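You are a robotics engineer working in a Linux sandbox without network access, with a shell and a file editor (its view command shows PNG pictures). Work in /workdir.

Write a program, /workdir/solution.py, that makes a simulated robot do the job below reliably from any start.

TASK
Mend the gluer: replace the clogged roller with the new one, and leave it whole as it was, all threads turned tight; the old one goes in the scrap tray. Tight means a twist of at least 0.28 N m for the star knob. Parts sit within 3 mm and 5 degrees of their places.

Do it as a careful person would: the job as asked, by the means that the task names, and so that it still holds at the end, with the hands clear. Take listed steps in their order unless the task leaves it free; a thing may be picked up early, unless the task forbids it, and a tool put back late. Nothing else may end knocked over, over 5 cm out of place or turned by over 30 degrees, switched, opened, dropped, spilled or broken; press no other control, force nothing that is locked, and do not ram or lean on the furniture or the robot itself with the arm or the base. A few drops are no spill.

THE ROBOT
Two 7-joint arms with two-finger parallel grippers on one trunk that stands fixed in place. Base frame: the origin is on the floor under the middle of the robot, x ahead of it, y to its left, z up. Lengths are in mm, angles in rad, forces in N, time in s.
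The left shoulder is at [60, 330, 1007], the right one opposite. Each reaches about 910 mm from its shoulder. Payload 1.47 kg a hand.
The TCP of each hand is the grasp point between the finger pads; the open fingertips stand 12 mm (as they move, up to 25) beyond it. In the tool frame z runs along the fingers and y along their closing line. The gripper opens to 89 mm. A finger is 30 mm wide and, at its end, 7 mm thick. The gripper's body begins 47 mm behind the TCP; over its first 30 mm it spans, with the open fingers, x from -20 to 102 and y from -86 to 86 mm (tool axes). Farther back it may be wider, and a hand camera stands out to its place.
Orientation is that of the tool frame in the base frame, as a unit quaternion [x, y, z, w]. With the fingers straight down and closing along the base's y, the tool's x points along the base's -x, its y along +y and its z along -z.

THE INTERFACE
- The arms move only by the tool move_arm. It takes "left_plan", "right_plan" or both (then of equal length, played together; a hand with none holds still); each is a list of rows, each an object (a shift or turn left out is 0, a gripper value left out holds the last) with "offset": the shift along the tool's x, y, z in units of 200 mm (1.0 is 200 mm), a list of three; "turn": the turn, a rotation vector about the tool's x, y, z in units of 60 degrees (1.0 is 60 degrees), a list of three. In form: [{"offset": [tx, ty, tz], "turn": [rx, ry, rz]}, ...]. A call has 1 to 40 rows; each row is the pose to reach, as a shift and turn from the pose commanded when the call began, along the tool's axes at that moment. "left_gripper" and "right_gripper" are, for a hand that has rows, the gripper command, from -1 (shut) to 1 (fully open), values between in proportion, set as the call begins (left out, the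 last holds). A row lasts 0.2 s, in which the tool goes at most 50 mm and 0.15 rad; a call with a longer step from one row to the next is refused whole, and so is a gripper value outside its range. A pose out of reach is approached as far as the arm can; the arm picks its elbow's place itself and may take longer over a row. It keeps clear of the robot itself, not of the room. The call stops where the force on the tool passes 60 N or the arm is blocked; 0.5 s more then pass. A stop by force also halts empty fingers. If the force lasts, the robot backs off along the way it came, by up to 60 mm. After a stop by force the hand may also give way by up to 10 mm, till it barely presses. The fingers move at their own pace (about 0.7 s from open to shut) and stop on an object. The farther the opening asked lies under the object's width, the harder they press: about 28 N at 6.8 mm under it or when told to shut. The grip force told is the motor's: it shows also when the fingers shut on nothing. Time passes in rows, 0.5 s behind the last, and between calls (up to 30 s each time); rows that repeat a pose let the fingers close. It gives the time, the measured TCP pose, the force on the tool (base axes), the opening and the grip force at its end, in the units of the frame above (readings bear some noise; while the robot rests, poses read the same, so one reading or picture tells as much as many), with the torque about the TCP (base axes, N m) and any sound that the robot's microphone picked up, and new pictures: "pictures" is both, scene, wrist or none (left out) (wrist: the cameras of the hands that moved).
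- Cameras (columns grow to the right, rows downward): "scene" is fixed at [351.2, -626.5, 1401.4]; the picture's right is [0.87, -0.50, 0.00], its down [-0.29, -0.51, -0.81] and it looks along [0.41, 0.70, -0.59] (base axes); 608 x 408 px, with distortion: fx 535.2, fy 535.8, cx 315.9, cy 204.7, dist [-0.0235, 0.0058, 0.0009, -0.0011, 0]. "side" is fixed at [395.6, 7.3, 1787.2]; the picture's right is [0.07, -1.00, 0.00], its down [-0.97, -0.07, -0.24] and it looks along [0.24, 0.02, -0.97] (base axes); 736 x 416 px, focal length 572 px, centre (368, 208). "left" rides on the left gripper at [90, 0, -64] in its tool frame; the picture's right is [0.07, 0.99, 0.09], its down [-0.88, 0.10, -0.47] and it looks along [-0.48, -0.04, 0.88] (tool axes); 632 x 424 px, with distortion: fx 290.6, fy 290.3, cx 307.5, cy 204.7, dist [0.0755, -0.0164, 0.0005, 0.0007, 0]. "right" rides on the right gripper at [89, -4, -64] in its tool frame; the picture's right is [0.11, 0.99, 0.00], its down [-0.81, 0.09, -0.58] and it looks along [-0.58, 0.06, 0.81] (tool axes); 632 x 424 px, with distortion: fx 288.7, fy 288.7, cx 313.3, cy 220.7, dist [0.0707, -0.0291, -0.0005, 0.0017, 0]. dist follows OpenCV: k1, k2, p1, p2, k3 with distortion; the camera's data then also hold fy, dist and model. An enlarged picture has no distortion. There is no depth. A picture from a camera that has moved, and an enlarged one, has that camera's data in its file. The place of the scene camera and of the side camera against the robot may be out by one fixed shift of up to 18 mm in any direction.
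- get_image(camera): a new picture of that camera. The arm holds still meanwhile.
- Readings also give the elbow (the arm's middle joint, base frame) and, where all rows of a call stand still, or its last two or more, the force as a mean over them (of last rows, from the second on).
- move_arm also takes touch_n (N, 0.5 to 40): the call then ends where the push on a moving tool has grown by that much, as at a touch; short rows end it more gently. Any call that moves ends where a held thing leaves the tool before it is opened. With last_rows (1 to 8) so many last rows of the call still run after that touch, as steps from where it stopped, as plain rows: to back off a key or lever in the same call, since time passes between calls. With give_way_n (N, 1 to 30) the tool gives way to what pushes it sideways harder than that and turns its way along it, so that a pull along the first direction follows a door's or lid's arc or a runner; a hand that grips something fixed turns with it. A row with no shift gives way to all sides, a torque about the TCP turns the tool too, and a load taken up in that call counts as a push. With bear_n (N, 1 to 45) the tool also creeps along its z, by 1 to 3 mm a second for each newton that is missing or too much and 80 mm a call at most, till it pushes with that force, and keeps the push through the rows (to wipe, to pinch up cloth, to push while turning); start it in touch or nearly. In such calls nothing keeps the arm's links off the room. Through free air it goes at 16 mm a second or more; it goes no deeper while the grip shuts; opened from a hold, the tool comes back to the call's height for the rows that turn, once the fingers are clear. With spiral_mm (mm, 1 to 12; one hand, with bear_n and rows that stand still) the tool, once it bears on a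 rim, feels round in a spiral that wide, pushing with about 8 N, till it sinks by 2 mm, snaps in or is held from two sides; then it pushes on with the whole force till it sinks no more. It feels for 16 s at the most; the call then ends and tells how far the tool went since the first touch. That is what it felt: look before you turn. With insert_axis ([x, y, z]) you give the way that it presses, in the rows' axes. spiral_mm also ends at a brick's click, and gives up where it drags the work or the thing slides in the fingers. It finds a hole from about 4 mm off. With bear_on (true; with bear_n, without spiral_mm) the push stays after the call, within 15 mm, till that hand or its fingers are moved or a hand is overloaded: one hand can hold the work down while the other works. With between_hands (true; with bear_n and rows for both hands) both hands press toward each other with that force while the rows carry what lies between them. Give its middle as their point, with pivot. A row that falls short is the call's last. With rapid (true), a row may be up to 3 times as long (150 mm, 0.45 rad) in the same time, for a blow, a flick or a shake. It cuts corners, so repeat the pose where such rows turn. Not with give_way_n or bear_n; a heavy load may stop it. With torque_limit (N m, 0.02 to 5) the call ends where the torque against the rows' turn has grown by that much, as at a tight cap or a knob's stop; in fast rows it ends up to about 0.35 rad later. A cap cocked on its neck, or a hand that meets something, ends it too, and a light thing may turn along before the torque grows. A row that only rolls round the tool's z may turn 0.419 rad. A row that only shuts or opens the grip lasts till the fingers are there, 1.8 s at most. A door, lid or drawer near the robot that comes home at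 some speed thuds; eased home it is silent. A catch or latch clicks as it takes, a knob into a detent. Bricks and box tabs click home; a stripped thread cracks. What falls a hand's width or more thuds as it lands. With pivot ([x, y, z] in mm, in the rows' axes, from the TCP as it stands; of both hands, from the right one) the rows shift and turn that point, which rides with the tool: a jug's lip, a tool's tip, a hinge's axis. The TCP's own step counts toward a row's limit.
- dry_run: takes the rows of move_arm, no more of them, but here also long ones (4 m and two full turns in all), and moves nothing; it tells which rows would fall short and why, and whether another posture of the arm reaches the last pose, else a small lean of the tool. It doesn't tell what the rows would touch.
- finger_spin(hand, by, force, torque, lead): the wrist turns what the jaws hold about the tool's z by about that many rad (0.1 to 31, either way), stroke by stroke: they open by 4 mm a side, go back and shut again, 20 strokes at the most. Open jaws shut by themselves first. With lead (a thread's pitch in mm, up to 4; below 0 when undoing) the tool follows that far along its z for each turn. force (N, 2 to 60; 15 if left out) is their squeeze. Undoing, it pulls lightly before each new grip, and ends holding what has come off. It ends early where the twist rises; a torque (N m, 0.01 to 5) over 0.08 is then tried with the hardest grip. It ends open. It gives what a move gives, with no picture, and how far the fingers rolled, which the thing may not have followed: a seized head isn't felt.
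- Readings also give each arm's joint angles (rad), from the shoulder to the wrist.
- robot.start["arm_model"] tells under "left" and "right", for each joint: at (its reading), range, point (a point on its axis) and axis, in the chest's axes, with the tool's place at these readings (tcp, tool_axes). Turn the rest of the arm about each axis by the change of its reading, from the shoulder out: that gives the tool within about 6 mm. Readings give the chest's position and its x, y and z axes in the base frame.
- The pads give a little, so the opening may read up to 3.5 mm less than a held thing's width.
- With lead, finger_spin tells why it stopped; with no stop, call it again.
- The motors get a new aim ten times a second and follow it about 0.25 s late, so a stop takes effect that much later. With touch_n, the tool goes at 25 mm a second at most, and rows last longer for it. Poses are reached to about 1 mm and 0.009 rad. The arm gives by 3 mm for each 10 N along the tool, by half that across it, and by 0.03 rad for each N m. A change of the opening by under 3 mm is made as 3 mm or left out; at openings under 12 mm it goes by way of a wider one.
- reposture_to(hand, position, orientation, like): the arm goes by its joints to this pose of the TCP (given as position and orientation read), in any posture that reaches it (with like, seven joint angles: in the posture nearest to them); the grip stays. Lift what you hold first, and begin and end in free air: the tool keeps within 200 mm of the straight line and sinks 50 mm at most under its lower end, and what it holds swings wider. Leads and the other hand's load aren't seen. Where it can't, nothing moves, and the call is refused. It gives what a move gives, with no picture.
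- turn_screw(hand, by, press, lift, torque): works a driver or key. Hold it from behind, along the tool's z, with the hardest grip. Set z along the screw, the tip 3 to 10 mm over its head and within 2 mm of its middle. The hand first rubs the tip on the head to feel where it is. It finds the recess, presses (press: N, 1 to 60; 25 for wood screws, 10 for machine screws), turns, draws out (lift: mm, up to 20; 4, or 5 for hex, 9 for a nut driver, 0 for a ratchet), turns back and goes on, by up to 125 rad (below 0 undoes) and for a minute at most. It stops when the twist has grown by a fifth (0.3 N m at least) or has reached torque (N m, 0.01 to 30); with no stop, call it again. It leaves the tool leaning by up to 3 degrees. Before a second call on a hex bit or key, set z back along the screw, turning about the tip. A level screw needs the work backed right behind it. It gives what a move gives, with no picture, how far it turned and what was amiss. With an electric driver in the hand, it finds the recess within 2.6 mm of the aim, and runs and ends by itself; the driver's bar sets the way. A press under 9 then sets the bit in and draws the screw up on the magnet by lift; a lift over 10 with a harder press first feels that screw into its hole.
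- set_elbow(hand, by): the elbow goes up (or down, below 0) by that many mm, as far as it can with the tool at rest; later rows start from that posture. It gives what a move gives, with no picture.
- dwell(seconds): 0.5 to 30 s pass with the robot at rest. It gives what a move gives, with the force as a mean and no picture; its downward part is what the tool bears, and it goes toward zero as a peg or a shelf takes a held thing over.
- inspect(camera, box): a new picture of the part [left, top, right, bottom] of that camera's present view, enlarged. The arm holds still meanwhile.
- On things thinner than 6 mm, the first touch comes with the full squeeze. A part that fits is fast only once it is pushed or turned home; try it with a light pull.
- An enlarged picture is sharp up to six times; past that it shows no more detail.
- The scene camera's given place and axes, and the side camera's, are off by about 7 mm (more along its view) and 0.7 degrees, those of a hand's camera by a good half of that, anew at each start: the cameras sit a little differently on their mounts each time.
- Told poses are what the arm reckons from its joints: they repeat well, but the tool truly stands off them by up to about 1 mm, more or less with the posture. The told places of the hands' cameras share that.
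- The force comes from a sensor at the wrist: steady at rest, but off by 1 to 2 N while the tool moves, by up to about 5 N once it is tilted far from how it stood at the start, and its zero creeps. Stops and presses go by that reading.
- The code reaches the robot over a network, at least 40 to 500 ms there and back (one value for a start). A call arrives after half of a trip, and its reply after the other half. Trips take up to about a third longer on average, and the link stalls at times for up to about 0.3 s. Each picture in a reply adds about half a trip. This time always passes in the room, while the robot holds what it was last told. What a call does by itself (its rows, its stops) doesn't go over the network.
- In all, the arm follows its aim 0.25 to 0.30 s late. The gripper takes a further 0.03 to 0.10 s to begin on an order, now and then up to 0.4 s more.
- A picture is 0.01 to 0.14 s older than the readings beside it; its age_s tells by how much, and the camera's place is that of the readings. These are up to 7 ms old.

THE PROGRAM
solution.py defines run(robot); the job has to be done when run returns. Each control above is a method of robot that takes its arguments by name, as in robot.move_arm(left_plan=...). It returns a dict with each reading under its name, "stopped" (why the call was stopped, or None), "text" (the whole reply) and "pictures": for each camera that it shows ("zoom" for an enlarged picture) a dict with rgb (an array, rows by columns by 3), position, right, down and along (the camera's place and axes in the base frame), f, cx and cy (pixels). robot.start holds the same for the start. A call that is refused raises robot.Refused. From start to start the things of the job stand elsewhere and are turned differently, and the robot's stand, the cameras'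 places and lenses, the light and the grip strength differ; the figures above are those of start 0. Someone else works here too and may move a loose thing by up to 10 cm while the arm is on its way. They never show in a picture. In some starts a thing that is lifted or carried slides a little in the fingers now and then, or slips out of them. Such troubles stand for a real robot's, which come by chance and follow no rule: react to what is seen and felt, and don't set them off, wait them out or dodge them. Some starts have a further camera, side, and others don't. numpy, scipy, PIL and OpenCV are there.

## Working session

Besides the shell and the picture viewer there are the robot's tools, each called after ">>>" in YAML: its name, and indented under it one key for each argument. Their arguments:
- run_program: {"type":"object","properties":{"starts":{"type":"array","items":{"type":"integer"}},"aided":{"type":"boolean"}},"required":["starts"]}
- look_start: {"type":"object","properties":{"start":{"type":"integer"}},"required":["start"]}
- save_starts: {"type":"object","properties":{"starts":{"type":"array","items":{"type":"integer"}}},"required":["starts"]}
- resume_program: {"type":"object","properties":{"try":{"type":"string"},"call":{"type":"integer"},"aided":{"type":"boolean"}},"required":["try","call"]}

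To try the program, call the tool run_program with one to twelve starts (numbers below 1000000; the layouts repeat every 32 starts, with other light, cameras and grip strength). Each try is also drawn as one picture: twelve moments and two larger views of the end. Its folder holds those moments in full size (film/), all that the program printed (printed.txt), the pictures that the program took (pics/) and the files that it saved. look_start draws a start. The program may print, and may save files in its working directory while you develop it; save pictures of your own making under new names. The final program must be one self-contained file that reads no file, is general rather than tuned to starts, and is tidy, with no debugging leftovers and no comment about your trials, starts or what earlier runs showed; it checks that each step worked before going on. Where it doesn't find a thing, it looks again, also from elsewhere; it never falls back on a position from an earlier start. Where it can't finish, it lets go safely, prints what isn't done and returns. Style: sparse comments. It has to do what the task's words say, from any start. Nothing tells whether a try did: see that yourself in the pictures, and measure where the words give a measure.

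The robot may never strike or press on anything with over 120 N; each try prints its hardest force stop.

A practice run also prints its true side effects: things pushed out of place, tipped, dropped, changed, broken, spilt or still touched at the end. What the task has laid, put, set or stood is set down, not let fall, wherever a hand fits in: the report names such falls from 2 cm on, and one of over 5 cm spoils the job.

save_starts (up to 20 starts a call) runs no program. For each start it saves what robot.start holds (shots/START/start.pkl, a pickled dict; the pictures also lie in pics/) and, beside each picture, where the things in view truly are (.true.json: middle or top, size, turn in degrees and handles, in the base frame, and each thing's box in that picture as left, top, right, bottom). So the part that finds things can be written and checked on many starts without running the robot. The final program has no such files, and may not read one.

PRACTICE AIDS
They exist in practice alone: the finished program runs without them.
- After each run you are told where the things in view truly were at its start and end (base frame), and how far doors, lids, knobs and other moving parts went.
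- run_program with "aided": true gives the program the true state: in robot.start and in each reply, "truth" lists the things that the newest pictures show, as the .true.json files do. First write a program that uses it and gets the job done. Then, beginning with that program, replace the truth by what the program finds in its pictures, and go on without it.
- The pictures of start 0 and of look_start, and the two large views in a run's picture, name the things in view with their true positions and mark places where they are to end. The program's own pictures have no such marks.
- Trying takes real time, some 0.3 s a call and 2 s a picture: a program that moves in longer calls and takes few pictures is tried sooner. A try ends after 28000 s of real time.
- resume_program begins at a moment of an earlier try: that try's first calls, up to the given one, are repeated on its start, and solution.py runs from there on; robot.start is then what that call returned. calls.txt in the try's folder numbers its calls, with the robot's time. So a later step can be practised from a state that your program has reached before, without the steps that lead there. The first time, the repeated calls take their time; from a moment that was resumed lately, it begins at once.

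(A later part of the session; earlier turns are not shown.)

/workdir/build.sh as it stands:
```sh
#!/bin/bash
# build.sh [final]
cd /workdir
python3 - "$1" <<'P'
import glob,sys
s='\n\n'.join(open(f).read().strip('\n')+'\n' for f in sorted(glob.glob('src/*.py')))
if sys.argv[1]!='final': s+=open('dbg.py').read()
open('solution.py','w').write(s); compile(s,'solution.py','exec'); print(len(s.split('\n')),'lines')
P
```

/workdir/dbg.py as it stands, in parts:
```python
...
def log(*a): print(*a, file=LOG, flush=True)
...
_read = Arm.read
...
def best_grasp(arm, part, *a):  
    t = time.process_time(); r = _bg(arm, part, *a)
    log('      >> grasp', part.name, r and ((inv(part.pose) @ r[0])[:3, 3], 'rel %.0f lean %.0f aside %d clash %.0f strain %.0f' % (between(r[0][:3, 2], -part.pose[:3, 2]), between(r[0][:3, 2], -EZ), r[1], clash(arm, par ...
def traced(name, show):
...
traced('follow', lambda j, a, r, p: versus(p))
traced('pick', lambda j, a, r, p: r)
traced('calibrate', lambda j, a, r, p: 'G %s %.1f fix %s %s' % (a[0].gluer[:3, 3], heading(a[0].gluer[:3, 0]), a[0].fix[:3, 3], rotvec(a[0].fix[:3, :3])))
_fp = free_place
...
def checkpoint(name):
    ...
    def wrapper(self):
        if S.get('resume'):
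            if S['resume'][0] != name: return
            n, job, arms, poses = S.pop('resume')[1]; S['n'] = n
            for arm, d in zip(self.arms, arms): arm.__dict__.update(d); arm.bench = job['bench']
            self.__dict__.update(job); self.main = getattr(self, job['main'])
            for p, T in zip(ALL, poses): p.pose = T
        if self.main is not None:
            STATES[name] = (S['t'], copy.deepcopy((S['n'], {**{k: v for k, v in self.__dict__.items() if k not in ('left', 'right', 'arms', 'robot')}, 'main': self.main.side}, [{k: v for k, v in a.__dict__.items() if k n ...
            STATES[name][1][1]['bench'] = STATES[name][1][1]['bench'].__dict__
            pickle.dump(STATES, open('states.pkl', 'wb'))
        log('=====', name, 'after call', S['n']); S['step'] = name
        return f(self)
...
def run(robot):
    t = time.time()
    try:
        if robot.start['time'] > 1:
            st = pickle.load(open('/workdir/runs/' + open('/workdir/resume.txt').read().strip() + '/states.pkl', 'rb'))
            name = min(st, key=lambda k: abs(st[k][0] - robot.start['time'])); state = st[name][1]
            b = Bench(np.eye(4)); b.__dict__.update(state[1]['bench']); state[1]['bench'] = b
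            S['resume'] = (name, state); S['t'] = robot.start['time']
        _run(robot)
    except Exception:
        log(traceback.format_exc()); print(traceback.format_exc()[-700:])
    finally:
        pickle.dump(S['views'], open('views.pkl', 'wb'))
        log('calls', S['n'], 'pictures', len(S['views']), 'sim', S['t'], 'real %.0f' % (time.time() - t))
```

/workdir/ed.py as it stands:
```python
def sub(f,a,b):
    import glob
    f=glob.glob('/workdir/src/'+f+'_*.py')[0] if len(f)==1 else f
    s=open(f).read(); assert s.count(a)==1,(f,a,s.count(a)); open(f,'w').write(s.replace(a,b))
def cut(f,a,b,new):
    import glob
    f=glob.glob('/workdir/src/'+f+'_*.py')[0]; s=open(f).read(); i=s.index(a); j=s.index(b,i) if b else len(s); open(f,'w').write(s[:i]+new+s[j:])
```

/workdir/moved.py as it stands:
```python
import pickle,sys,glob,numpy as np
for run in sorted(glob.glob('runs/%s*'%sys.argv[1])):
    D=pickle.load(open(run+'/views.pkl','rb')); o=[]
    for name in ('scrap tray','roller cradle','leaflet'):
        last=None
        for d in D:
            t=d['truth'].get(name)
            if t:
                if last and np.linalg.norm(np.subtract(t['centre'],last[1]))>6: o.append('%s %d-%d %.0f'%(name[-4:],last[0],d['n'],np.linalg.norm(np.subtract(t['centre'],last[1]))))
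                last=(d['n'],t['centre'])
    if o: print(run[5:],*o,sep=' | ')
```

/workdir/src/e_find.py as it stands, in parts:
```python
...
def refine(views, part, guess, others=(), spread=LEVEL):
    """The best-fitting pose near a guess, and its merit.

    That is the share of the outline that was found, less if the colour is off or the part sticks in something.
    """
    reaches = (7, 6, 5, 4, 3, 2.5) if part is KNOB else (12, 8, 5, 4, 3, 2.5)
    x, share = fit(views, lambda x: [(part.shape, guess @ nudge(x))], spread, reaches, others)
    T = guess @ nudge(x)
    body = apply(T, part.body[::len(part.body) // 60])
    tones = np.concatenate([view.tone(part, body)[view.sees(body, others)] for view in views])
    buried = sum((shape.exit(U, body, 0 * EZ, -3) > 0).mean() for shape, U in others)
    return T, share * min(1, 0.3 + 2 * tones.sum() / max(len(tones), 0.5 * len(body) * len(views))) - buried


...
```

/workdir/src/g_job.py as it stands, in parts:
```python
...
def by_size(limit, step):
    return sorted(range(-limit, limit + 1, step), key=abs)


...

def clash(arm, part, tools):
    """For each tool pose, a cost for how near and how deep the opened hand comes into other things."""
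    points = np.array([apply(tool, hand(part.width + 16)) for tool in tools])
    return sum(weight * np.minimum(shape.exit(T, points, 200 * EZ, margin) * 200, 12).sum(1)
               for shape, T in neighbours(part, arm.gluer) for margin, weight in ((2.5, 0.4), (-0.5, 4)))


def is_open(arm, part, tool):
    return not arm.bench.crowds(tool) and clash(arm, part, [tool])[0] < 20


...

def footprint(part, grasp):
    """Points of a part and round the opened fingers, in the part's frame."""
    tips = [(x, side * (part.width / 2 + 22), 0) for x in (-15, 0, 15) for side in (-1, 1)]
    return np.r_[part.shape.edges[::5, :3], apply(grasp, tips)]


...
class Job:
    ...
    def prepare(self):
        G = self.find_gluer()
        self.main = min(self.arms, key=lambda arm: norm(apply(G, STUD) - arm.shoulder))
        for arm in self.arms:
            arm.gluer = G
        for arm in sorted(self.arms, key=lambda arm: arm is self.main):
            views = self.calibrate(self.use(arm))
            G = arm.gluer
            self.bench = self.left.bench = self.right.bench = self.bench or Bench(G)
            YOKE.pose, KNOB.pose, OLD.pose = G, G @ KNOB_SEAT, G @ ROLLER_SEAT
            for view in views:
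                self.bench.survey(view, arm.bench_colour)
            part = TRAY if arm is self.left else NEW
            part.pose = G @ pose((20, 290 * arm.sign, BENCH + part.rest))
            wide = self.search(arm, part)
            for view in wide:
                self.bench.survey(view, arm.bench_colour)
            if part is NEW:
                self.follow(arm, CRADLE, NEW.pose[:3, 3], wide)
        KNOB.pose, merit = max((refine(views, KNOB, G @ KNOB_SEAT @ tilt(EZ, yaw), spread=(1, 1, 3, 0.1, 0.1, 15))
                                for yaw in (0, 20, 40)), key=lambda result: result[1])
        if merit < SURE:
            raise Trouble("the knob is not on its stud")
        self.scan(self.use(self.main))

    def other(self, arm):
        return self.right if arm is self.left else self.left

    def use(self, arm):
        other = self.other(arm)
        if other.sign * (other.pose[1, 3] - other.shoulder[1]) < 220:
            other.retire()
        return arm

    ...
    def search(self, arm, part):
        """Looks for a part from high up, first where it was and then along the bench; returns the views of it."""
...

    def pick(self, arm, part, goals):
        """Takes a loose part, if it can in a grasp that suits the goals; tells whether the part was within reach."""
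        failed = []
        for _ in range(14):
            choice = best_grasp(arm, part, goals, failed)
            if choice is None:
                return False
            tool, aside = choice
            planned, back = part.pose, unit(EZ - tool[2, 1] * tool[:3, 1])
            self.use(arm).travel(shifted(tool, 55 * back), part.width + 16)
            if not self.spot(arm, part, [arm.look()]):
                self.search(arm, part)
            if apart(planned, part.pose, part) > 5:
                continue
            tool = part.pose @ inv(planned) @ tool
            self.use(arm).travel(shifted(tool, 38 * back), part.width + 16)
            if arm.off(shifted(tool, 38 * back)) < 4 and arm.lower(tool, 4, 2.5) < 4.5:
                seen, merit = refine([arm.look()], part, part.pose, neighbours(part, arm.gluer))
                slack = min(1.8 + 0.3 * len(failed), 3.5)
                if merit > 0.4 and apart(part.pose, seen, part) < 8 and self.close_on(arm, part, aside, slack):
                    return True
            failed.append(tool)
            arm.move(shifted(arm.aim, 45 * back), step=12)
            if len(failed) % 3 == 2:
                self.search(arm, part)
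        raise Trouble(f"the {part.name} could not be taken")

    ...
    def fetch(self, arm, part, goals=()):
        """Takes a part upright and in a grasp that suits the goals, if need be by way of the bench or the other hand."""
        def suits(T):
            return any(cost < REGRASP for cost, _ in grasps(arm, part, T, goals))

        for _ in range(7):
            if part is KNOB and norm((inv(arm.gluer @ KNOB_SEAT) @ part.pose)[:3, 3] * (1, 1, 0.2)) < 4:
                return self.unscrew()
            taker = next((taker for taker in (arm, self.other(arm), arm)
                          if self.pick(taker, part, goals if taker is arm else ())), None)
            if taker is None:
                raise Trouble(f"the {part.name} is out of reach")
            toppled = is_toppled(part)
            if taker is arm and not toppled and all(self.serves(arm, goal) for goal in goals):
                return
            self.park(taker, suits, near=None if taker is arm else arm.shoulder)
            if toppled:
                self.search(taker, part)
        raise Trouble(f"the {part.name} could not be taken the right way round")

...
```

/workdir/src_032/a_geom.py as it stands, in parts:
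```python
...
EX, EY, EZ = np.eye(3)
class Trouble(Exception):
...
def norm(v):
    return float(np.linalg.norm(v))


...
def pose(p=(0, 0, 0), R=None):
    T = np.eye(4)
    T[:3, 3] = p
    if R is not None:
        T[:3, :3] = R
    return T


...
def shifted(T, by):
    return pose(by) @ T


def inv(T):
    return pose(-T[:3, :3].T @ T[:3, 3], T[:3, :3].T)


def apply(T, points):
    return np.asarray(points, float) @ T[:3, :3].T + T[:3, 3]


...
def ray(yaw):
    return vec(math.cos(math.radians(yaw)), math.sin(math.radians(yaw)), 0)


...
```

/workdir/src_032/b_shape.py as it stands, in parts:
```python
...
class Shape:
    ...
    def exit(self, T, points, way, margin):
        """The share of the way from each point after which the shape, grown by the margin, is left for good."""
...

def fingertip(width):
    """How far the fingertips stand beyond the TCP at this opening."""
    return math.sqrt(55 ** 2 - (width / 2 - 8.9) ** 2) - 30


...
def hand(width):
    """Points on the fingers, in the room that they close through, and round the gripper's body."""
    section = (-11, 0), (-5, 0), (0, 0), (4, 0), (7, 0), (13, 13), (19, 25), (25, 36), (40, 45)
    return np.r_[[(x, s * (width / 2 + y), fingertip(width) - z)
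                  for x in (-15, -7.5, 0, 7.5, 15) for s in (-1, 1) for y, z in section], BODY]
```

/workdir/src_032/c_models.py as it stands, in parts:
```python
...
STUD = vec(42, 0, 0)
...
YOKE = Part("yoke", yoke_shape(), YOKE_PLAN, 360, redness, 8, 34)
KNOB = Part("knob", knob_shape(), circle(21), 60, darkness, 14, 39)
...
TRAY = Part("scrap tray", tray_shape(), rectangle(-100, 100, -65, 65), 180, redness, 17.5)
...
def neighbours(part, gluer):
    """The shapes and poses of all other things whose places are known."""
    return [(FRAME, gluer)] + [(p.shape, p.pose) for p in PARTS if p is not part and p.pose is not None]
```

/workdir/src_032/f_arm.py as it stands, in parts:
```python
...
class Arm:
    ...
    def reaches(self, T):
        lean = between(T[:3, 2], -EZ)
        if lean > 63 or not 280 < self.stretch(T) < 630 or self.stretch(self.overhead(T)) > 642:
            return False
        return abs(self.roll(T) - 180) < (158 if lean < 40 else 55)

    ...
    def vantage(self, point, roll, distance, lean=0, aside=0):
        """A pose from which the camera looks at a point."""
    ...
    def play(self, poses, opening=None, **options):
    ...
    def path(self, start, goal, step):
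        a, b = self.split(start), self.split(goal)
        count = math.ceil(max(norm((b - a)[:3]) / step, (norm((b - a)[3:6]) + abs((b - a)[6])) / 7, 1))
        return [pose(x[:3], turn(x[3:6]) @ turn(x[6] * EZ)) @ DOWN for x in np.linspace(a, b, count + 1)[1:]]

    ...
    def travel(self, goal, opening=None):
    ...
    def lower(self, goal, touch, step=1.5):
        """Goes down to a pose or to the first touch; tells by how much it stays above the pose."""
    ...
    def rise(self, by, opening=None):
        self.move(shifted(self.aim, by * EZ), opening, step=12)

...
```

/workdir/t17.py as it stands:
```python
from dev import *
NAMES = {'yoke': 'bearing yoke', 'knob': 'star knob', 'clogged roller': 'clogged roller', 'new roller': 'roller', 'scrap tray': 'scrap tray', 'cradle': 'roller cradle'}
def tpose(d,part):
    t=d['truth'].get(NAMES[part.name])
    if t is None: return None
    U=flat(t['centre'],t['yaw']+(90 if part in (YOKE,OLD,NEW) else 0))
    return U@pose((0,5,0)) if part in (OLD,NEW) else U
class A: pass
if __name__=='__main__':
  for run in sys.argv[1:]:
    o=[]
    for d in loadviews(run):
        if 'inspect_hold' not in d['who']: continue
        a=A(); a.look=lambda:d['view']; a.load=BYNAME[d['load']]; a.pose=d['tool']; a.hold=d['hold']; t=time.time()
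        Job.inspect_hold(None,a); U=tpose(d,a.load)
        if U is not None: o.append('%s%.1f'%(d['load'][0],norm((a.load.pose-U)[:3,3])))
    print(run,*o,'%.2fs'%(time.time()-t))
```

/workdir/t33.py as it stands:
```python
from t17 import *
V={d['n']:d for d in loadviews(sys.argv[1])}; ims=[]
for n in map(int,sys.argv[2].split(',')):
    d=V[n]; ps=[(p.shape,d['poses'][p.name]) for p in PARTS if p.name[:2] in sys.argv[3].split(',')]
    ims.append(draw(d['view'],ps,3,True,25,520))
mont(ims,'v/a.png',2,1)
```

>>> run_program:
  starts: [76,77,78,79,80,81,82,83,84,85,87,88]
  aided: true

```text
start 76: the program ran to its end; ended at 843 s after 345 calls; force stops 0; side effects: none; picture: runs/034_start76/film.png
truly, at the start (base frame, mm): roller middle [722.0, -222.0, 761.0], turned -160.0 degrees; bearing yoke middle [628.0, 57.0, 815.0], turned -87.0 degrees; star knob middle [670.0, 59.0, 839.0], turned -118.0 degrees; clogged roller middle [607.0, 51.0, 799.0], turned -87.0 degrees; cem scrap top [636.0, 320.0, 737.0], turned -63.0 degrees; scrap tray middle [636.0, 320.0, 750.0], turned -63.0 degrees
truly, at the end (base frame, mm): roller middle [606.0, 50.0, 799.0], turned -87.0 degrees; bearing yoke middle [628.0, 56.0, 815.0], turned -87.0 degrees; star knob middle [670.0, 59.0, 837.0], turned -101.0 degrees; clogged roller middle [635.0, 325.0, 757.0], turned -64.0 degrees; cem scrap top [632.0, 331.0, 737.0], turned -64.0 degrees; scrap tray middle [632.0, 331.0, 750.0], turned -64.0 degrees; roller cradle middle [725.0, -237.0, 751.0], turned -37.0 degrees
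The yoke slipped out of the fingers.
The knob is tight at 0.44 N m.
The gluer is mended.

start 77: the program ran to its end; ended at 1082 s after 428 calls; force stops 0; side effects: none; picture: runs/034_start77/film.png
truly, at the start (base frame, mm): roller middle [739.0, -153.0, 765.0], turned -47.0 degrees; bearing yoke middle [696.0, 123.0, 818.0], turned -89.0 degrees; star knob middle [738.0, 124.0, 842.0], turned -54.0 degrees; clogged roller middle [675.0, 117.0, 802.0], turned -89.0 degrees; cem scrap top [743.0, 348.0, 740.0], turned -89.0 degrees
truly, at the end (base frame, mm): roller middle [676.0, 117.0, 802.0], turned -89.0 degrees; bearing yoke middle [696.0, 123.0, 818.0], turned -89.0 degrees; star knob middle [738.0, 124.0, 840.0], turned 142.0 degrees; clogged roller middle [745.0, 342.0, 761.0], turned -89.0 degrees; cem scrap top [743.0, 348.0, 740.0], turned -89.0 degrees; scrap tray middle [743.0, 348.0, 754.0], turned -89.0 degrees
The knob slipped out of the fingers.
The new roller slipped out of the fingers.
The yoke slipped out of the fingers.
The knob is tight at 0.50 N m.
The gluer is mended.

start 78: the program ran to its end; ended at 1625 s after 635 calls; force stops 0; side effects: none; picture: runs/034_start78/film.png
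truly, at the start (base frame, mm): roller middle [775.0, -208.0, 773.0], turned -72.0 degrees; bearing yoke middle [643.0, 16.0, 823.0], turned -89.0 degrees; star knob middle [685.0, 17.0, 845.0], turned 21.0 degrees; clogged roller middle [622.0, 11.0, 807.0], turned -89.0 degrees; cem scrap top [635.0, 258.0, 745.0], turned -100.0 degrees; scrap tray middle [635.0, 258.0, 759.0], turned -100.0 degrees
truly, at the end (base frame, mm): roller middle [622.0, 10.0, 807.0], turned -89.0 degrees; bearing yoke middle [644.0, 15.0, 823.0], turned -89.0 degrees; star knob middle [685.0, 17.0, 845.0], turned 15.0 degrees; clogged roller middle [635.0, 257.0, 765.0], turned -100.0 degrees; cem scrap top [636.0, 261.0, 745.0], turned -100.0 degrees; scrap tray middle [636.0, 261.0, 759.0], turned -100.0 degrees
The knob slipped out of the fingers.
The knob slipped out of the fingers.
The clogged roller slipped out of the fingers.
The new roller slipped out of the fingers.
The yoke slipped out of the fingers.
The knob slipped out of the fingers.
The knob is tight at 0.46 N m.
The gluer is mended.

start 79: the program ran to its end; ended at 1562 s after 558 calls; force stops 0; side effects: none; picture: runs/034_start79/film.png
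truly, at the start (base frame, mm): roller middle [760.0, -367.0, 775.0], turned -43.0 degrees; bearing yoke middle [659.0, -29.0, 829.0], turned -88.0 degrees; star knob middle [701.0, -28.0, 852.0], turned 40.0 degrees; clogged roller middle [639.0, -35.0, 813.0], turned -88.0 degrees; cem scrap top [636.0, 239.0, 751.0], turned -104.0 degrees; scrap tray middle [636.0, 239.0, 764.0], turned -104.0 degrees
truly, at the end (base frame, mm): roller middle [639.0, -35.0, 812.0], turned -88.0 degrees; bearing yoke middle [659.0, -30.0, 829.0], turned -88.0 degrees; star knob middle [701.0, -28.0, 851.0], turned -172.0 degrees; clogged roller middle [635.0, 232.0, 771.0], turned -104.0 degrees; cem scrap top [636.0, 239.0, 751.0], turned -104.0 degrees; roller cradle middle [754.0, -363.0, 765.0], turned -100.0 degrees; scrap tray middle [636.0, 239.0, 764.0], turned -104.0 degrees
The knob slipped out of the fingers.
The clogged roller slipped out of the fingers.
The new roller slipped out of the fingers.
The yoke slipped out of the fingers.
The knob slipped out of the fingers.
The knob is tight at 0.61 N m.
The gluer is mended.

start 80: the program ran to its end; ended at 1040 s after 404 calls; force stops 0; side effects: none; picture: runs/034_start80/film.png
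truly, at the start (base frame, mm): roller middle [586.0, -372.0, 773.0], turned 3.0 degrees; bearing yoke middle [623.0, -54.0, 826.0], turned -93.0 degrees; star knob middle [665.0, -56.0, 849.0], turned -135.0 degrees; clogged roller middle [602.0, -57.0, 810.0], turned -93.0 degrees; cem scrap top [613.0, 193.0, 748.0], turned -104.0 degrees; scrap tray middle [613.0, 193.0, 762.0], turned -104.0 degrees; roller cradle middle [578.0, -378.0, 762.0], turned -111.0 degrees
truly, at the end (base frame, mm): roller middle [601.0, -58.0, 810.0], turned -93.0 degrees; bearing yoke middle [623.0, -53.0, 826.0], turned -93.0 degrees; star knob middle [665.0, -56.0, 848.0], turned -119.0 degrees; clogged roller middle [611.0, 189.0, 769.0], turned -103.0 degrees; cem scrap top [613.0, 193.0, 748.0], turned -104.0 degrees; roller cradle middle [580.0, -378.0, 762.0], turned -114.0 degrees; scrap tray middle [613.0, 193.0, 762.0], turned -104.0 degrees
The knob slipped out of the fingers.
The new roller slipped out of the fingers.
The knob is tight at 0.43 N m.
The gluer is mended.

start 81: the program ran to its end; ended at 910 s after 358 calls; force stops 0; side effects: none; picture: runs/034_start81/film.png
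truly, at the start (base frame, mm): roller middle [753.0, -404.0, 768.0], turned -174.0 degrees; bearing yoke middle [683.0, -52.0, 822.0], turned -92.0 degrees; star knob middle [725.0, -53.0, 844.0], turned -92.0 degrees; clogged roller middle [661.0, -56.0, 806.0], turned -92.0 degrees; cem scrap top [758.0, 222.0, 744.0], turned -68.0 degrees
truly, at the end (base frame, mm): roller middle [661.0, -57.0, 806.0], turned -92.0 degrees; bearing yoke middle [683.0, -52.0, 822.0], turned -92.0 degrees; star knob middle [725.0, -53.0, 844.0], turned -119.0 degrees; clogged roller middle [759.0, 217.0, 765.0], turned -69.0 degrees; cem scrap top [758.0, 222.0, 744.0], turned -68.0 degrees; roller cradle middle [762.0, -407.0, 758.0], turned -46.0 degrees; scrap tray middle [758.0, 222.0, 757.0], turned -68.0 degrees
The knob is tight at 0.56 N m.
The gluer is mended.

start 82: the program ran to its end; ended at 1043 s after 385 calls; force stops 0; side effects: none; picture: runs/034_start82/film.png
truly, at the start (base frame, mm): roller middle [776.0, -325.0, 762.0], turned -126.0 degrees; bearing yoke middle [660.0, -10.0, 815.0], turned -94.0 degrees; star knob middle [702.0, -14.0, 838.0], turned -121.0 degrees; clogged roller middle [639.0, -14.0, 799.0], turned -94.0 degrees; cem scrap top [762.0, 236.0, 737.0], turned -132.0 degrees
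truly, at the end (base frame, mm): roller middle [639.0, -14.0, 799.0], turned -94.0 degrees; bearing yoke middle [661.0, -10.0, 815.0], turned -94.0 degrees; star knob middle [702.0, -14.0, 837.0], turned -170.0 degrees; clogged roller middle [760.0, 232.0, 758.0], turned -132.0 degrees; cem scrap top [762.0, 236.0, 737.0], turned -132.0 degrees; roller cradle middle [770.0, -335.0, 751.0], turned -81.0 degrees; scrap tray middle [762.0, 236.0, 751.0], turned -132.0 degrees
The new roller slipped out of the fingers.
The knob is tight at 0.47 N m.
The gluer is mended.

start 83: the program ran to its end; ended at 1134 s after 434 calls; force stops 0; side effects: none; picture: runs/034_start83/film.png
truly, at the start (base frame, mm): roller middle [764.0, -91.0, 772.0], turned -65.0 degrees; bearing yoke middle [652.0, 146.0, 825.0], turned -84.0 degrees; star knob middle [694.0, 151.0, 848.0], turned 21.0 degrees; clogged roller middle [632.0, 139.0, 809.0], turned -84.0 degrees; cem scrap top [683.0, 371.0, 747.0], turned -65.0 degrees; roller cradle middle [759.0, -83.0, 761.0], turned -111.0 degrees
truly, at the end (base frame, mm): roller middle [632.0, 139.0, 809.0], turned -84.0 degrees; bearing yoke middle [653.0, 146.0, 825.0], turned -84.0 degrees; star knob middle [694.0, 151.0, 847.0], turned -95.0 degrees; clogged roller middle [686.0, 369.0, 768.0], turned -64.0 degrees; cem scrap top [683.0, 375.0, 747.0], turned -64.0 degrees; scrap tray middle [683.0, 375.0, 761.0], turned -64.0 degrees
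The knob slipped out of the fingers.
The yoke slipped out of the fingers.
The knob is tight at 0.51 N m.
The gluer is mended.

start 84: the program ran to its end; ended at 1580 s after 609 calls; force stops 0; side effects: none; picture: runs/034_start84/film.png
truly, at the start (base frame, mm): roller middle [657.0, -139.0, 775.0], turned 26.0 degrees; bearing yoke middle [604.0, 198.0, 829.0], turned -83.0 degrees; star knob middle [645.0, 203.0, 851.0], turned -83.0 degrees; clogged roller middle [583.0, 190.0, 813.0], turned -83.0 degrees; cem scrap top [543.0, 428.0, 751.0], turned -72.0 degrees; roller cradle middle [668.0, -108.0, 765.0], turned -65.0 degrees; scrap tray middle [543.0, 428.0, 765.0], turned -72.0 degrees
truly, at the end (base frame, mm): roller middle [584.0, 190.0, 813.0], turned -83.0 degrees; bearing yoke middle [604.0, 197.0, 829.0], turned -83.0 degrees; star knob middle [645.0, 203.0, 851.0], turned -146.0 degrees; clogged roller middle [546.0, 431.0, 772.0], turned -68.0 degrees; cem scrap top [544.0, 436.0, 751.0], turned -68.0 degrees; scrap tray middle [544.0, 436.0, 765.0], turned -68.0 degrees; leaflet middle [872.0, 274.0, 880.0], turned -96.0 degrees
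The knob slipped out of the fingers.
The clogged roller slipped out of the fingers.
The yoke slipped out of the fingers.
The knob is tight at 0.44 N m.
The gluer is mended.

start 85: the program ran to its end; ended at 2315 s after 700 calls; force stops 0; side effects: cem worn on the floor; picture: runs/034_start85/film.png
truly, at the start (base frame, mm): roller middle [731.0, -123.0, 776.0], turned 30.0 degrees; bearing yoke middle [625.0, 103.0, 830.0], turned -85.0 degrees; star knob middle [666.0, 107.0, 854.0], turned 73.0 degrees; clogged roller middle [604.0, 96.0, 814.0], turned -85.0 degrees; cem scrap top [625.0, 334.0, 752.0], turned -91.0 degrees; roller cradle middle [743.0, -133.0, 766.0], turned -99.0 degrees; scrap tray middle [625.0, 334.0, 765.0], turned -91.0 degrees
truly, at the end (base frame, mm): roller middle [604.0, 95.0, 814.0], turned -85.0 degrees; bearing yoke middle [625.0, 103.0, 830.0], turned -85.0 degrees; star knob middle [569.0, -136.0, 762.0], turned 179.0 degrees; clogged roller middle [598.0, -169.0, 29.0], turned 25.0 degrees; cem scrap top [309.0, 201.0, 12.0], turned 30.0 degrees
The knob slipped out of the fingers.
The yoke slipped out of the fingers.
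The new roller slipped out of the fingers.
The yoke slipped out of the fingers.
The knob slipped out of the fingers.
Stopped: the left arm was stopped on its way (stopped in row 17 (left hand): the arm was blocked (hand on something outside); the commanded pose is now the measured one). Not done: turn the knob tight, check the gluer.

start 87: the program ran to its end; ended at 1036 s after 404 calls; force stops 0; side effects: none; picture: runs/034_start87/film.png
truly, at the start (base frame, mm): roller middle [581.0, -261.0, 768.0], turned -84.0 degrees; bearing yoke middle [623.0, 41.0, 819.0], turned -87.0 degrees; star knob middle [665.0, 43.0, 841.0], turned -87.0 degrees; clogged roller middle [602.0, 35.0, 803.0], turned -87.0 degrees; cem scrap top [620.0, 268.0, 741.0], turned -63.0 degrees; roller cradle middle [583.0, -261.0, 755.0], turned -84.0 degrees; scrap tray middle [620.0, 268.0, 754.0], turned -63.0 degrees
truly, at the end (base frame, mm): roller middle [602.0, 35.0, 802.0], turned -88.0 degrees; bearing yoke middle [623.0, 41.0, 819.0], turned -87.0 degrees; star knob middle [665.0, 43.0, 841.0], turned -97.0 degrees; clogged roller middle [622.0, 264.0, 762.0], turned -63.0 degrees; cem scrap top [620.0, 268.0, 741.0], turned -63.0 degrees; scrap tray middle [620.0, 268.0, 754.0], turned -63.0 degrees; roller cradle middle [581.0, -261.0, 755.0], turned -84.0 degrees
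The yoke slipped out of the fingers.
The new roller slipped out of the fingers.
The yoke slipped out of the fingers.
The knob is tight at 0.43 N m.
The gluer is mended.

start 88: the program ran to its end; ended at 1362 s after 498 calls; force stops 0; side effects: none; picture: runs/034_start88/film.png
truly, at the start (base frame, mm): roller middle [629.0, -214.0, 762.0], turned -11.0 degrees; bearing yoke middle [631.0, 165.0, 816.0], turned -87.0 degrees; star knob middle [673.0, 167.0, 839.0], turned 85.0 degrees; clogged roller middle [610.0, 159.0, 800.0], turned -87.0 degrees; cem scrap top [659.0, 431.0, 738.0], turned -58.0 degrees; scrap tray middle [659.0, 431.0, 752.0], turned -58.0 degrees
truly, at the end (base frame, mm): roller middle [611.0, 159.0, 800.0], turned -87.0 degrees; bearing yoke middle [632.0, 165.0, 816.0], turned -87.0 degrees; star knob middle [673.0, 167.0, 838.0], turned -36.0 degrees; clogged roller middle [655.0, 450.0, 758.0], turned 121.0 degrees; cem scrap top [657.0, 445.0, 738.0], turned -59.0 degrees; scrap tray middle [657.0, 445.0, 752.0], turned -59.0 degrees; roller cradle middle [651.0, -198.0, 752.0], turned -81.0 degrees
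The knob slipped out of the fingers.
The yoke slipped out of the fingers.
The clogged roller slipped out of the fingers.
The new roller slipped out of the fingers.
The knob is tight at 0.50 N m.
The gluer is mended.
```

```bash
cd /workdir; X='turn_knob|follow|spot .* True|insp|calibrate' W=150 ./E 034_start85 knob_on; python3 moved.py 034
```

```text
 ===== knob_on after call 421
  grasp knob [0., -0., 17]), 'rel 0 lean 0 aside 0 clash 0 strain -2')
429  pick knob True [0.94, 0.9]
430  INJECT drop knob [6.1 307 -4.9]
450  search knob yaw 49 tilt 1.2 ERR [-0.5 -1.2 -0.5] 0.5 (tilt 0) G [6.4 306 -64] [0.96]
450  grasp knob [3.1, 4.6, 16]), 'rel 14 lean 13 aside -5 clash 89 strain 16')
457  grasp knob [7.6, 3.1, 18]), 'rel 30 lean 31 aside -5 clash 61 strain 32')
463 1306 l lower<pick<fetch [7.6 314 -30] r100 l31 s459 w 54 f [0.8 0.2 -2.4] tq -0.19 0.08 -0.05 TOUCH
481  search knob yaw -9.8 tilt 1.5 ERR [-1.1 -0.5 -0.7] 1.2 (tilt 0) G [1.9 308 -64] [0.91]
481  grasp knob [1.1, 8.1, 18]), 'rel 30 lean 29 aside -5 clash 98 strain 30')
486 1397 l lower<pick<fetch [6.3 315 -29] r101 l29 s464 w 54 f [0.5 0.4 -1.9] tq -0.20 0.05 -0.04 TOUCH
487  grasp knob [-2.1, 5., 16]), 'rel 12 lean 10 aside -5 clash 82 strain 13')
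497  grasp knob [-0.3, 5., 17]), 'rel 2 lean 1 aside -5 clash 77 strain 3')
540  search knob yaw -10 tilt 0.7 ERR [-0.4 -1.1 -0.6] 1.0 (tilt 0) G [2.4 315 -64] [0.83]
540  grasp knob [0., 5., 17]), 'rel 0 lean 1 aside -5 clash 24 strain 4')
547  grasp knob [0., 5., 17]), 'rel 0 lean 3 aside -5 clash 24 strain 6')
549  spot knob False yaw -10 tilt 2.9 ERR [0.7 -1. 0.5] 1.0 (tilt 0) [0.57]
585  search knob yaw 49 tilt 1.4 ERR [-0.4 -1.3 -0.3] 0.8 (tilt 0) G [2.4 315 -63] [0.91]
588 1851 l lower<pick<fetch [0.4 321 -24] r220 l2 s465 w 54 f [-0.5 0.9 -1.3] tq -0.14 -0.04 0.00 TOUCH
589  grasp knob [0., 0., 17]), 'rel 0 lean 1 aside 0 clash 24 strain 4')
593  spot knob False yaw 49 tilt 1.4 ERR [-0.4 -1.3 -0.3] 0.8 (tilt 0) [0.57]
629  search knob yaw -9.8 tilt 1.5 ERR [-0.3 -1.3 -0.5] 1.2 (tilt 0) G [2.5 315 -64] [0.82]
633 2053 l lower<pick<fetch [2.7 316 -24] r101 l1 s465 w 54 f [-0.8 0.5 -1.] tq -0.12 -0.04 0.00 TOUCH
669  search knob yaw 50 tilt 0.5 ERR [-0.3 -1.1 -0.6] 1.2 (tilt 0) G [2.6 315 -64] [0.86]
669  grasp knob [4.3, 2.5, 17]), 'rel 0 lean 0 aside -5 clash 24 strain 4')
676  pick knob True [0.37]
677  place knob [27, 404, -68]), (30.0))
679  place knob [2.5, 555, -68]), (31.968998))
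681  place knob [122, 56, -68]), (15.0))
684  place knob [-78, 362, -68]), (25.0))
687  place knob [-81, -237, -68]), (14.0))
689 2294 l carry<park<withdraw [-79 -238 -1.4] r88 l4 s621 w 43 f [-0.7 1.1 -2.2] tq -0.23 -0.03 0.02 heard: thud, thud, thud, thud stops so f
700 calls 700 pictures 221 sim 2314 real 3050
034_start76 | tray 134-142 12
034_start84 | tray 268-276 9
034_start85 | tray 494-499 20 | tray 675-679 232 | tray 679-681 172 | tray 681-684 640 | tray 684-687 365 | flet 675-684 103
034_start88 | tray 243-251 12
```

```bash
cd /workdir && ./L 034_start85 knob_on | grep -E "shut<close|look<pick" | cut -c1-125 | head -30; python3 t33.py 034_start85 450,452,540,674 kn,sc 2>&1 | tail -1
```

```text
425 1188.6 l look<pick<fetch [-14.4 496.3 3.4] r302 l0 s491 w 54.9 f [-0.3 0.5 -1.4] tq -0.09 -0.01 0.01
428 1194.5 l look<pick<fetch [-13.8 495.9 -52.1] r302 l0 s486 w 54.9 f [-0.3 0.7 -1.] tq -0.12 -0.01 0.01
429 1196.5 l shut<close_on<pick [-13.8 496.8 -52.] r302 l0 s487 w 39.3 f [-0.2 0.6 -0.8] tq -0.10 0.01 0.01
453 1287.3 l look<pick<fetch [6.5 311.8 8.1] r161 l13 s422 w 54.9 f [-0.8 0.7 -2.2] tq -0.11 -0.17 0.00
456 1293.9 l look<pick<fetch [6. 311.6 -46.5] r161 l15 s410 w 54.9 f [-0.6 0.5 -2.4] tq -0.09 -0.14 0.01
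461 1302.1 l look<pick<fetch [9.5 313.7 10.] r101 l32 s463 w 54.9 f [0.6 0.3 -2.6] tq -0.23 0.03 -0.03
484 1393.2 l look<pick<fetch [6.5 316.5 9.4] r102 l30 s466 w 54.9 f [0.3 0.4 -2.3] tq -0.22 0.00 -0.02
491 1405.1 l look<pick<fetch [1.8 313.6 8.7] r161 l10 s426 w 54.9 f [-0.8 0.5 -2.1] tq -0.10 -0.14 0.00
494 1411.8 l look<pick<fetch [-0.1 315.8 -47.4] r161 l10 s420 w 54.9 f [-0.6 0.5 -2.] tq -0.10 -0.12 -0.01
495 1418.2 l shut<close_on<pick [-0.1 315.5 -47.] r161 l11 s419 w 42.3 f [-1.1 0.6 0.4] tq 0.19 0.23 0.03
499 1423.6 l look<pick<fetch [1.9 315.9 7.7] r161 l1 s467 w 54.3 f [-0.3 0.6 -1.9] tq -0.10 -0.01 0.01
502 1430.2 l look<pick<fetch [2.7 318.4 -46.8] r160 l1 s464 w 54.3 f [-0.5 0.5 -1.5] tq -0.10 -0.04 0.02
503 1436.7 l shut<close_on<pick [2.8 318.2 -46.6] r160 l1 s463 w 42.3 f [-0.7 0.6 -1.3] tq -0.43 -0.24 -0.15
543 1632.1 l look<pick<fetch [4.2 321.7 7.9] r160 l1 s473 w 54.9 f [-0.5 0.5 -1.5] tq -0.09 -0.04 0.02
546 1638.9 l look<pick<fetch [4.4 321.2 -46.2] r160 l3 s463 w 54.9 f [-0.5 0.3 -1.5] tq -0.08 -0.06 0.02
549 1642.8 l look<pick<fetch [5.4 323.4 8.9] r160 l3 s468 w 54.9 f [-0.3 0.4 -1.7] tq -0.11 -0.03 0.01
593 1859.0 l look<pick<fetch [2.4 317. 8.5] r161 l1 s471 w 54.9 f [-0.5 0.8 -1.7] tq -0.16 -0.02 0.01
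672 2241.8 l look<pick<fetch [3.9 320.4 7.7] r161 l1 s475 w 54.9 f [-0.6 0.8 -2.] tq -0.15 -0.03 0.01
675 2248.2 l look<pick<fetch [2.1 322.1 -49.6] r161 l1 s467 w 54.9 f [-0.6 0.8 -2.1] tq -0.15 -0.03 0.02
676 2254.5 l shut<close_on<pick [2.6 322.9 -49.1] r161 l1 s467 w 42.0 f [-0.9 0.7 -1.9] tq -0.37 -0.08 -0.04
KeyError: 452
```

```bash
cd /workdir && python3 t33.py 034_start85 450,453,543,675 kn,sc 2>&1 | tail -1; ./E 034_start85 knob_on | grep -c . ; X=zzz ./E 034_start85 knob_on | grep "follow tray" | cut -c1-120
```

```text
45
442  follow tray yaw 90 tilt 0.0 ERR [-0.4 -0.4 0.9] 0.3 (tilt 0) [0.96]
473  follow tray yaw 91 tilt 0.0 ERR [-0.5 0. 1.3] 1.0 (tilt 0) [0.91]
514  follow tray yaw 80 tilt 0.0 ERR [-0.3 -0.9 0.3] 1.2 (tilt 0) [0.83]
558  follow tray yaw -99 tilt 0.0 ERR [-0.4 -0.7 0.7] 1.1 (tilt 0) [0.91]
602  follow tray yaw 80 tilt 0.0 ERR [-0.3 -0.8 0.4] 1.2 (tilt 0) [0.82]
643  follow tray yaw -99 tilt 0.0 ERR [-0.2 -0.8 1.] 1.2 (tilt 0) [0.86]
```

View /workdir/v/a.png

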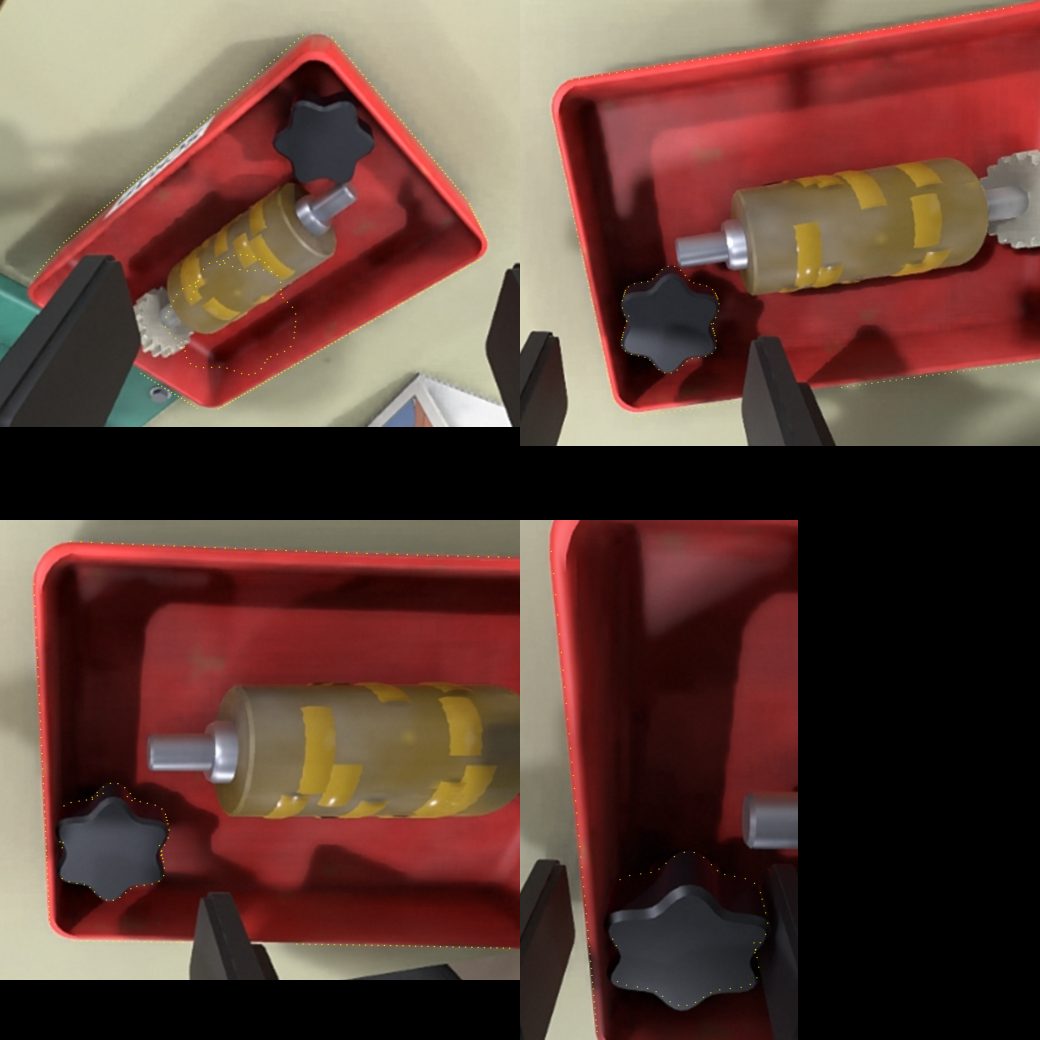

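```bash
cd /workdir && ./L 034_start85 knob_on | awk '$1>=675 && $1<=682' | cut -c1-125; python3 - <<'P'
import glob,re,collections
ok=collections.defaultdict(list); bad=collections.defaultdict(list)
for f in sorted(glob.glob('runs/03[0-9]_*/log.txt')):
    last=None; tried=False
    for l in open(f):
        m=re.search(r'>> grasp (\w+).*clash (\d+)',l)
        if m:
            if last and tried: bad[last[0]].append(last[1])
            last=(m[1],int(m[2])); tried=False
        if 'lower<pick' in l: tried=True
        if '>> pick' in l and 'True' in l and last: ok[last[0]].append(last[1]); last=None
for k in ok: print(k,len(ok[k]),'ok',sorted(c for c in ok[k] if c>3),'bad',sorted(bad[k]))
P
```

```text
675 2248.2 l look<pick<fetch [2.1 322.1 -49.6] r161 l1 s467 w 54.9 f [-0.6 0.8 -2.1] tq -0.15 -0.03 0.02
676 2254.5 l shut<close_on<pick [2.6 322.9 -49.1] r161 l1 s467 w 42.0 f [-0.9 0.7 -1.9] tq -0.37 -0.08 -0.04
677 2258.5 l carry<start_thread<knob_on [30.6 242. 16.3] r202 l5 s512 w 42.3 f [-1.7 -0.1 -4.7] tq -0.06 0.29 -0.28 stops so 
678 2262.3 l carry<park<withdraw [25.1 402.6 -1.3] r268 l1 s504 w 42.0 f [-0.8 1. -5.9] tq -0.43 0.17 0.02 stops so far: 1
679 2263.2 l look<inspect_hold<park [25.1 402.6 -1.2] r268 l1 s504 w 42.0 f [-0.8 1. -5.9] tq -0.44 0.15 0.01 stops so far: 1
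680 2266.3 l carry<park<withdraw [0.2 552.7 -6.3] r268 l3 s528 w 42.0 f [-0.7 0.8 -5.6] tq -0.47 0.11 0.00 stops so far: 1
681 2267.2 l look<inspect_hold<park [0.3 552.5 -6.2] r268 l3 s528 w 42.0 f [-0.6 0.8 -5.8] tq -0.47 0.12 0.00 stops so far: 1
682 2273.0 l carry<park<withdraw [96.7 160.3 -1.3] r210 l3 s564 w 42.3 f [-0.5 1.1 -5.5] tq -0.02 0.27 0.01 stops so far: 1
yoke 137 ok [] bad [0]
clogged 67 ok [] bad []
new 73 ok [4, 4] bad [0, 0, 1, 3, 5, 9]
knob 94 ok [4, 24] bad [0, 0, 0, 0, 7, 24, 24, 24, 61, 77, 82, 89, 98]
```

```bash
cd /workdir && cat > p.py <<'P'
from ed import sub, cut
cut('g', 'def clash(arm, part, tools):', 'def is_open', '''def clash(arm, part, tools, width=None):
    """For each tool pose, a cost for how far the hand comes into other things, or round the tray's wall."""
    width = part.width + 16 if width is None else width
    points = np.array([apply(tool, hand(width)) for tool in tools])
    tips = np.array([apply(tool, [(x, -width / 2, fingertip(width)) for x in (-15, 0, 15)]) for tool in tools])
    walled = TRAY.shape.exit(TRAY.pose, tips, width * np.array(tools)[:, None, :3, 1], 0).any(1)
    return 500 * walled + sum(weight * np.minimum(shape.exit(T, points, 200 * EZ, margin) * 200, 12).sum(1)
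                              for shape, T in neighbours(part, arm.gluer) for margin, weight in ((2.5, 0.4), (-0.5, 4)))


''')
sub('g', '''def footprint(part, grasp):''', '''def way_out(arm, part):
    """The short level shift that takes a part farthest into free room and into easy reach."""
    body, others = apply(part.pose, part.body) + 3 * EZ, neighbours(part, arm.gluer)

    def cost(way):
        shifts = [share * way for share in (0.2, 0.4, 0.6, 0.8, 1)] + [way + 18 * ray(yaw) for yaw in range(0, 360, 60)]
        end = part.pose[:3, 3] + way
        return (sum(overlap(body + shift, others, 0) for shift in shifts) + max(0, -70 - apply(inv(arm.gluer), end)[0]) / 50
                + max(0, norm((end - arm.shoulder)[:2]) - 680) / 200)

    return min((35 * ray(yaw) for yaw in range(0, 360, 15)), key=cost)


def footprint(part, grasp):''')
sub('e', '''    buried = sum((shape.exit(U, body, 0 * EZ, -3) > 0).mean() for shape, U in others)
    return T, share * min(1, 0.3 + 2 * tones.sum() / max(len(tones), 0.5 * len(body) * len(views))) - buried
''', '''    colour = min(1, 0.3 + 2 * tones.sum() / max(len(tones), 0.5 * len(body) * len(views)))
    return T, share * colour - overlap(body, others, -3)
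''')
sub('b', '''def fingertip(width):''', '''def overlap(points, shapes, margin):
    return sum((shape.exit(T, points, 0 * EZ, margin) > 0).mean() for shape, T in shapes)


def fingertip(width):''')
sub('g', '''    def pick(self, arm, part, goals):''', '''    def drag(self, arm, part):
        """Draws a part out of a place where it can't be gripped, with the shut fingertips resting on it."""
        middle = apply(part.pose, STUD * (part is YOKE))
        tools = [arm.vantage(middle, 180 + roll, fingertip(0)) for roll in by_size(90, 30)]
        tools = [T @ pose(15 * np.clip(5 * T[2, 0], -1, 1) * EX) for T in tools if arm.reaches(T)]
        if not tools:
            raise Trouble(f"the {part.name} is out of reach")
        tool = min(tools, key=lambda T: clash(arm, part, [shifted(T, 15 * EZ)], 0)[0])
        self.use(arm).travel(shifted(tool, 50 * EZ), 0)
        arm.lower(tool, 3)
        if arm.stopped:
            arm.play([arm.aim] * 4 + arm.path(arm.aim, shifted(arm.aim, way_out(arm, part)), 2.5), bear_n=5)
            arm.aim = arm.pose
        arm.rise(45)
        self.search(arm, part)

    def pick(self, arm, part, goals):''')
sub('g', '''        failed = []
        for _ in range(14):
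            choice = best_grasp(arm, part, goals, failed)
            if choice is None:
                return False
            tool, aside = choice
''', '''        failed = []
        for attempt in range(16):
            choice = best_grasp(arm, part, goals, failed)
            if choice is None:
                return False
            tool, aside = choice
            if clash(arm, part, [tool])[0] > 15 + 8 * attempt or attempt % 6 == 5:
                self.drag(arm, part)
                continue
''')
sub('g', '''            if taker is None:
                raise Trouble(f"the {part.name} is out of reach")
''', '''            if taker is None:
                self.drag(self.nearest(part.pose[:3, 3]), part)
                continue
''')
sub('g', "        self.main = min(self.arms, key=lambda arm: norm(apply(G, STUD) - arm.shoulder))\n", "        self.main = self.nearest(apply(G, STUD))\n")
sub('g', '''    def other(self, arm):''', '''    def nearest(self, point):
        return min(self.arms, key=lambda arm: norm(point - arm.shoulder))

    def other(self, arm):''')
sub('g', "        for _ in range(7):\n            if part is KNOB and norm", "        for _ in range(9):\n            if part is KNOB and norm")
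sub('dbg.py', "arm.__dict__.update(d); arm.bench = job['bench']", "arm.__dict__.update(d); arm.bench = job['bench']; _read(arm, arm.robot.start); arm.aim = arm.pose; arm.stopped = None")
sub('dbg.py', "name = min(st, key=lambda k: abs(st[k][0] - robot.start['time']))", "name = max((k for k in st if st[k][0] <= robot.start['time'] + 1), key=lambda k: st[k][0])")
sub('dbg.py', "traced('pick', lambda j, a, r, p: r)", "traced('pick', lambda j, a, r, p: r)\ntraced('drag', lambda j, a, r, p: '')")
P
python3 p.py; ./build.sh; echo 034_start85 > resume.txt; grep -n -E "^ ?43[0-5] " runs/034_start85/log.txt | cut -c1-90; sed -n 430,436p runs/034_start85/calls.txt | cut -c1-100
```

```text
1774 lines
535:430 1200.1 l carry<start_thread<knob_on           [  6.8 307.5  12.2] r280 l0 s474 q 0
537:431 1201.4 l carry<start_thread<knob_on           [ 13.3 255.7  14.7] r274 l0 s482 q 0
538:432 1203.3 l carry<start_thread<knob_on           [ 13.3 255.8  14.6] r274 l0 s482 q 0
539:433 1204.7 l shut<shed<knob_on                    [ 13.4 255.9  14.6] r274 l0 s482 q 0
540:434 1205.8 l shed<knob_on                         [ 12.6 256.   66.7] r274 l0 s492 q 0
541:435 1207.7 l travel<ring<search                   [ 13.2 255.5 138.4] r310 l0 s520 q 0
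430 1200.1 s move_arm
431 1201.4 s move_arm
432 1203.3 s move_arm
433 1204.7 s move_arm
434 1205.8 s move_arm
435 1207.7 s move_arm
436 1208.6 s move_arm
```

>>> resume_program:
  try: "034_start85"
  call: 434
  aided: true

```text
start 85: the program ran to its end; ended at 2177 s after 274 calls; force stops 0; side effects: none; picture: runs/035_start85/film.png
truly, at the start (base frame, mm): roller middle [731.0, -123.0, 776.0], turned 30.0 degrees; bearing yoke middle [625.0, 103.0, 830.0], turned -85.0 degrees; star knob middle [666.0, 107.0, 854.0], turned 73.0 degrees; clogged roller middle [604.0, 96.0, 814.0], turned -85.0 degrees; cem scrap top [625.0, 334.0, 752.0], turned -91.0 degrees; roller cradle middle [743.0, -133.0, 766.0], turned -99.0 degrees; scrap tray middle [625.0, 334.0, 765.0], turned -91.0 degrees
truly, at the end (base frame, mm): roller middle [604.0, 97.0, 814.0], turned -85.0 degrees; bearing yoke middle [625.0, 104.0, 830.0], turned -84.0 degrees; star knob middle [680.0, 358.0, 766.0], turned -65.0 degrees; clogged roller middle [690.0, 286.0, 772.0], turned -104.0 degrees; cem scrap top [659.0, 313.0, 752.0], turned -96.0 degrees; scrap tray middle [659.0, 313.0, 765.0], turned -96.0 degrees
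Stopped: the knob could not be taken. Not done: turn the knob tight, check the gluer.
```

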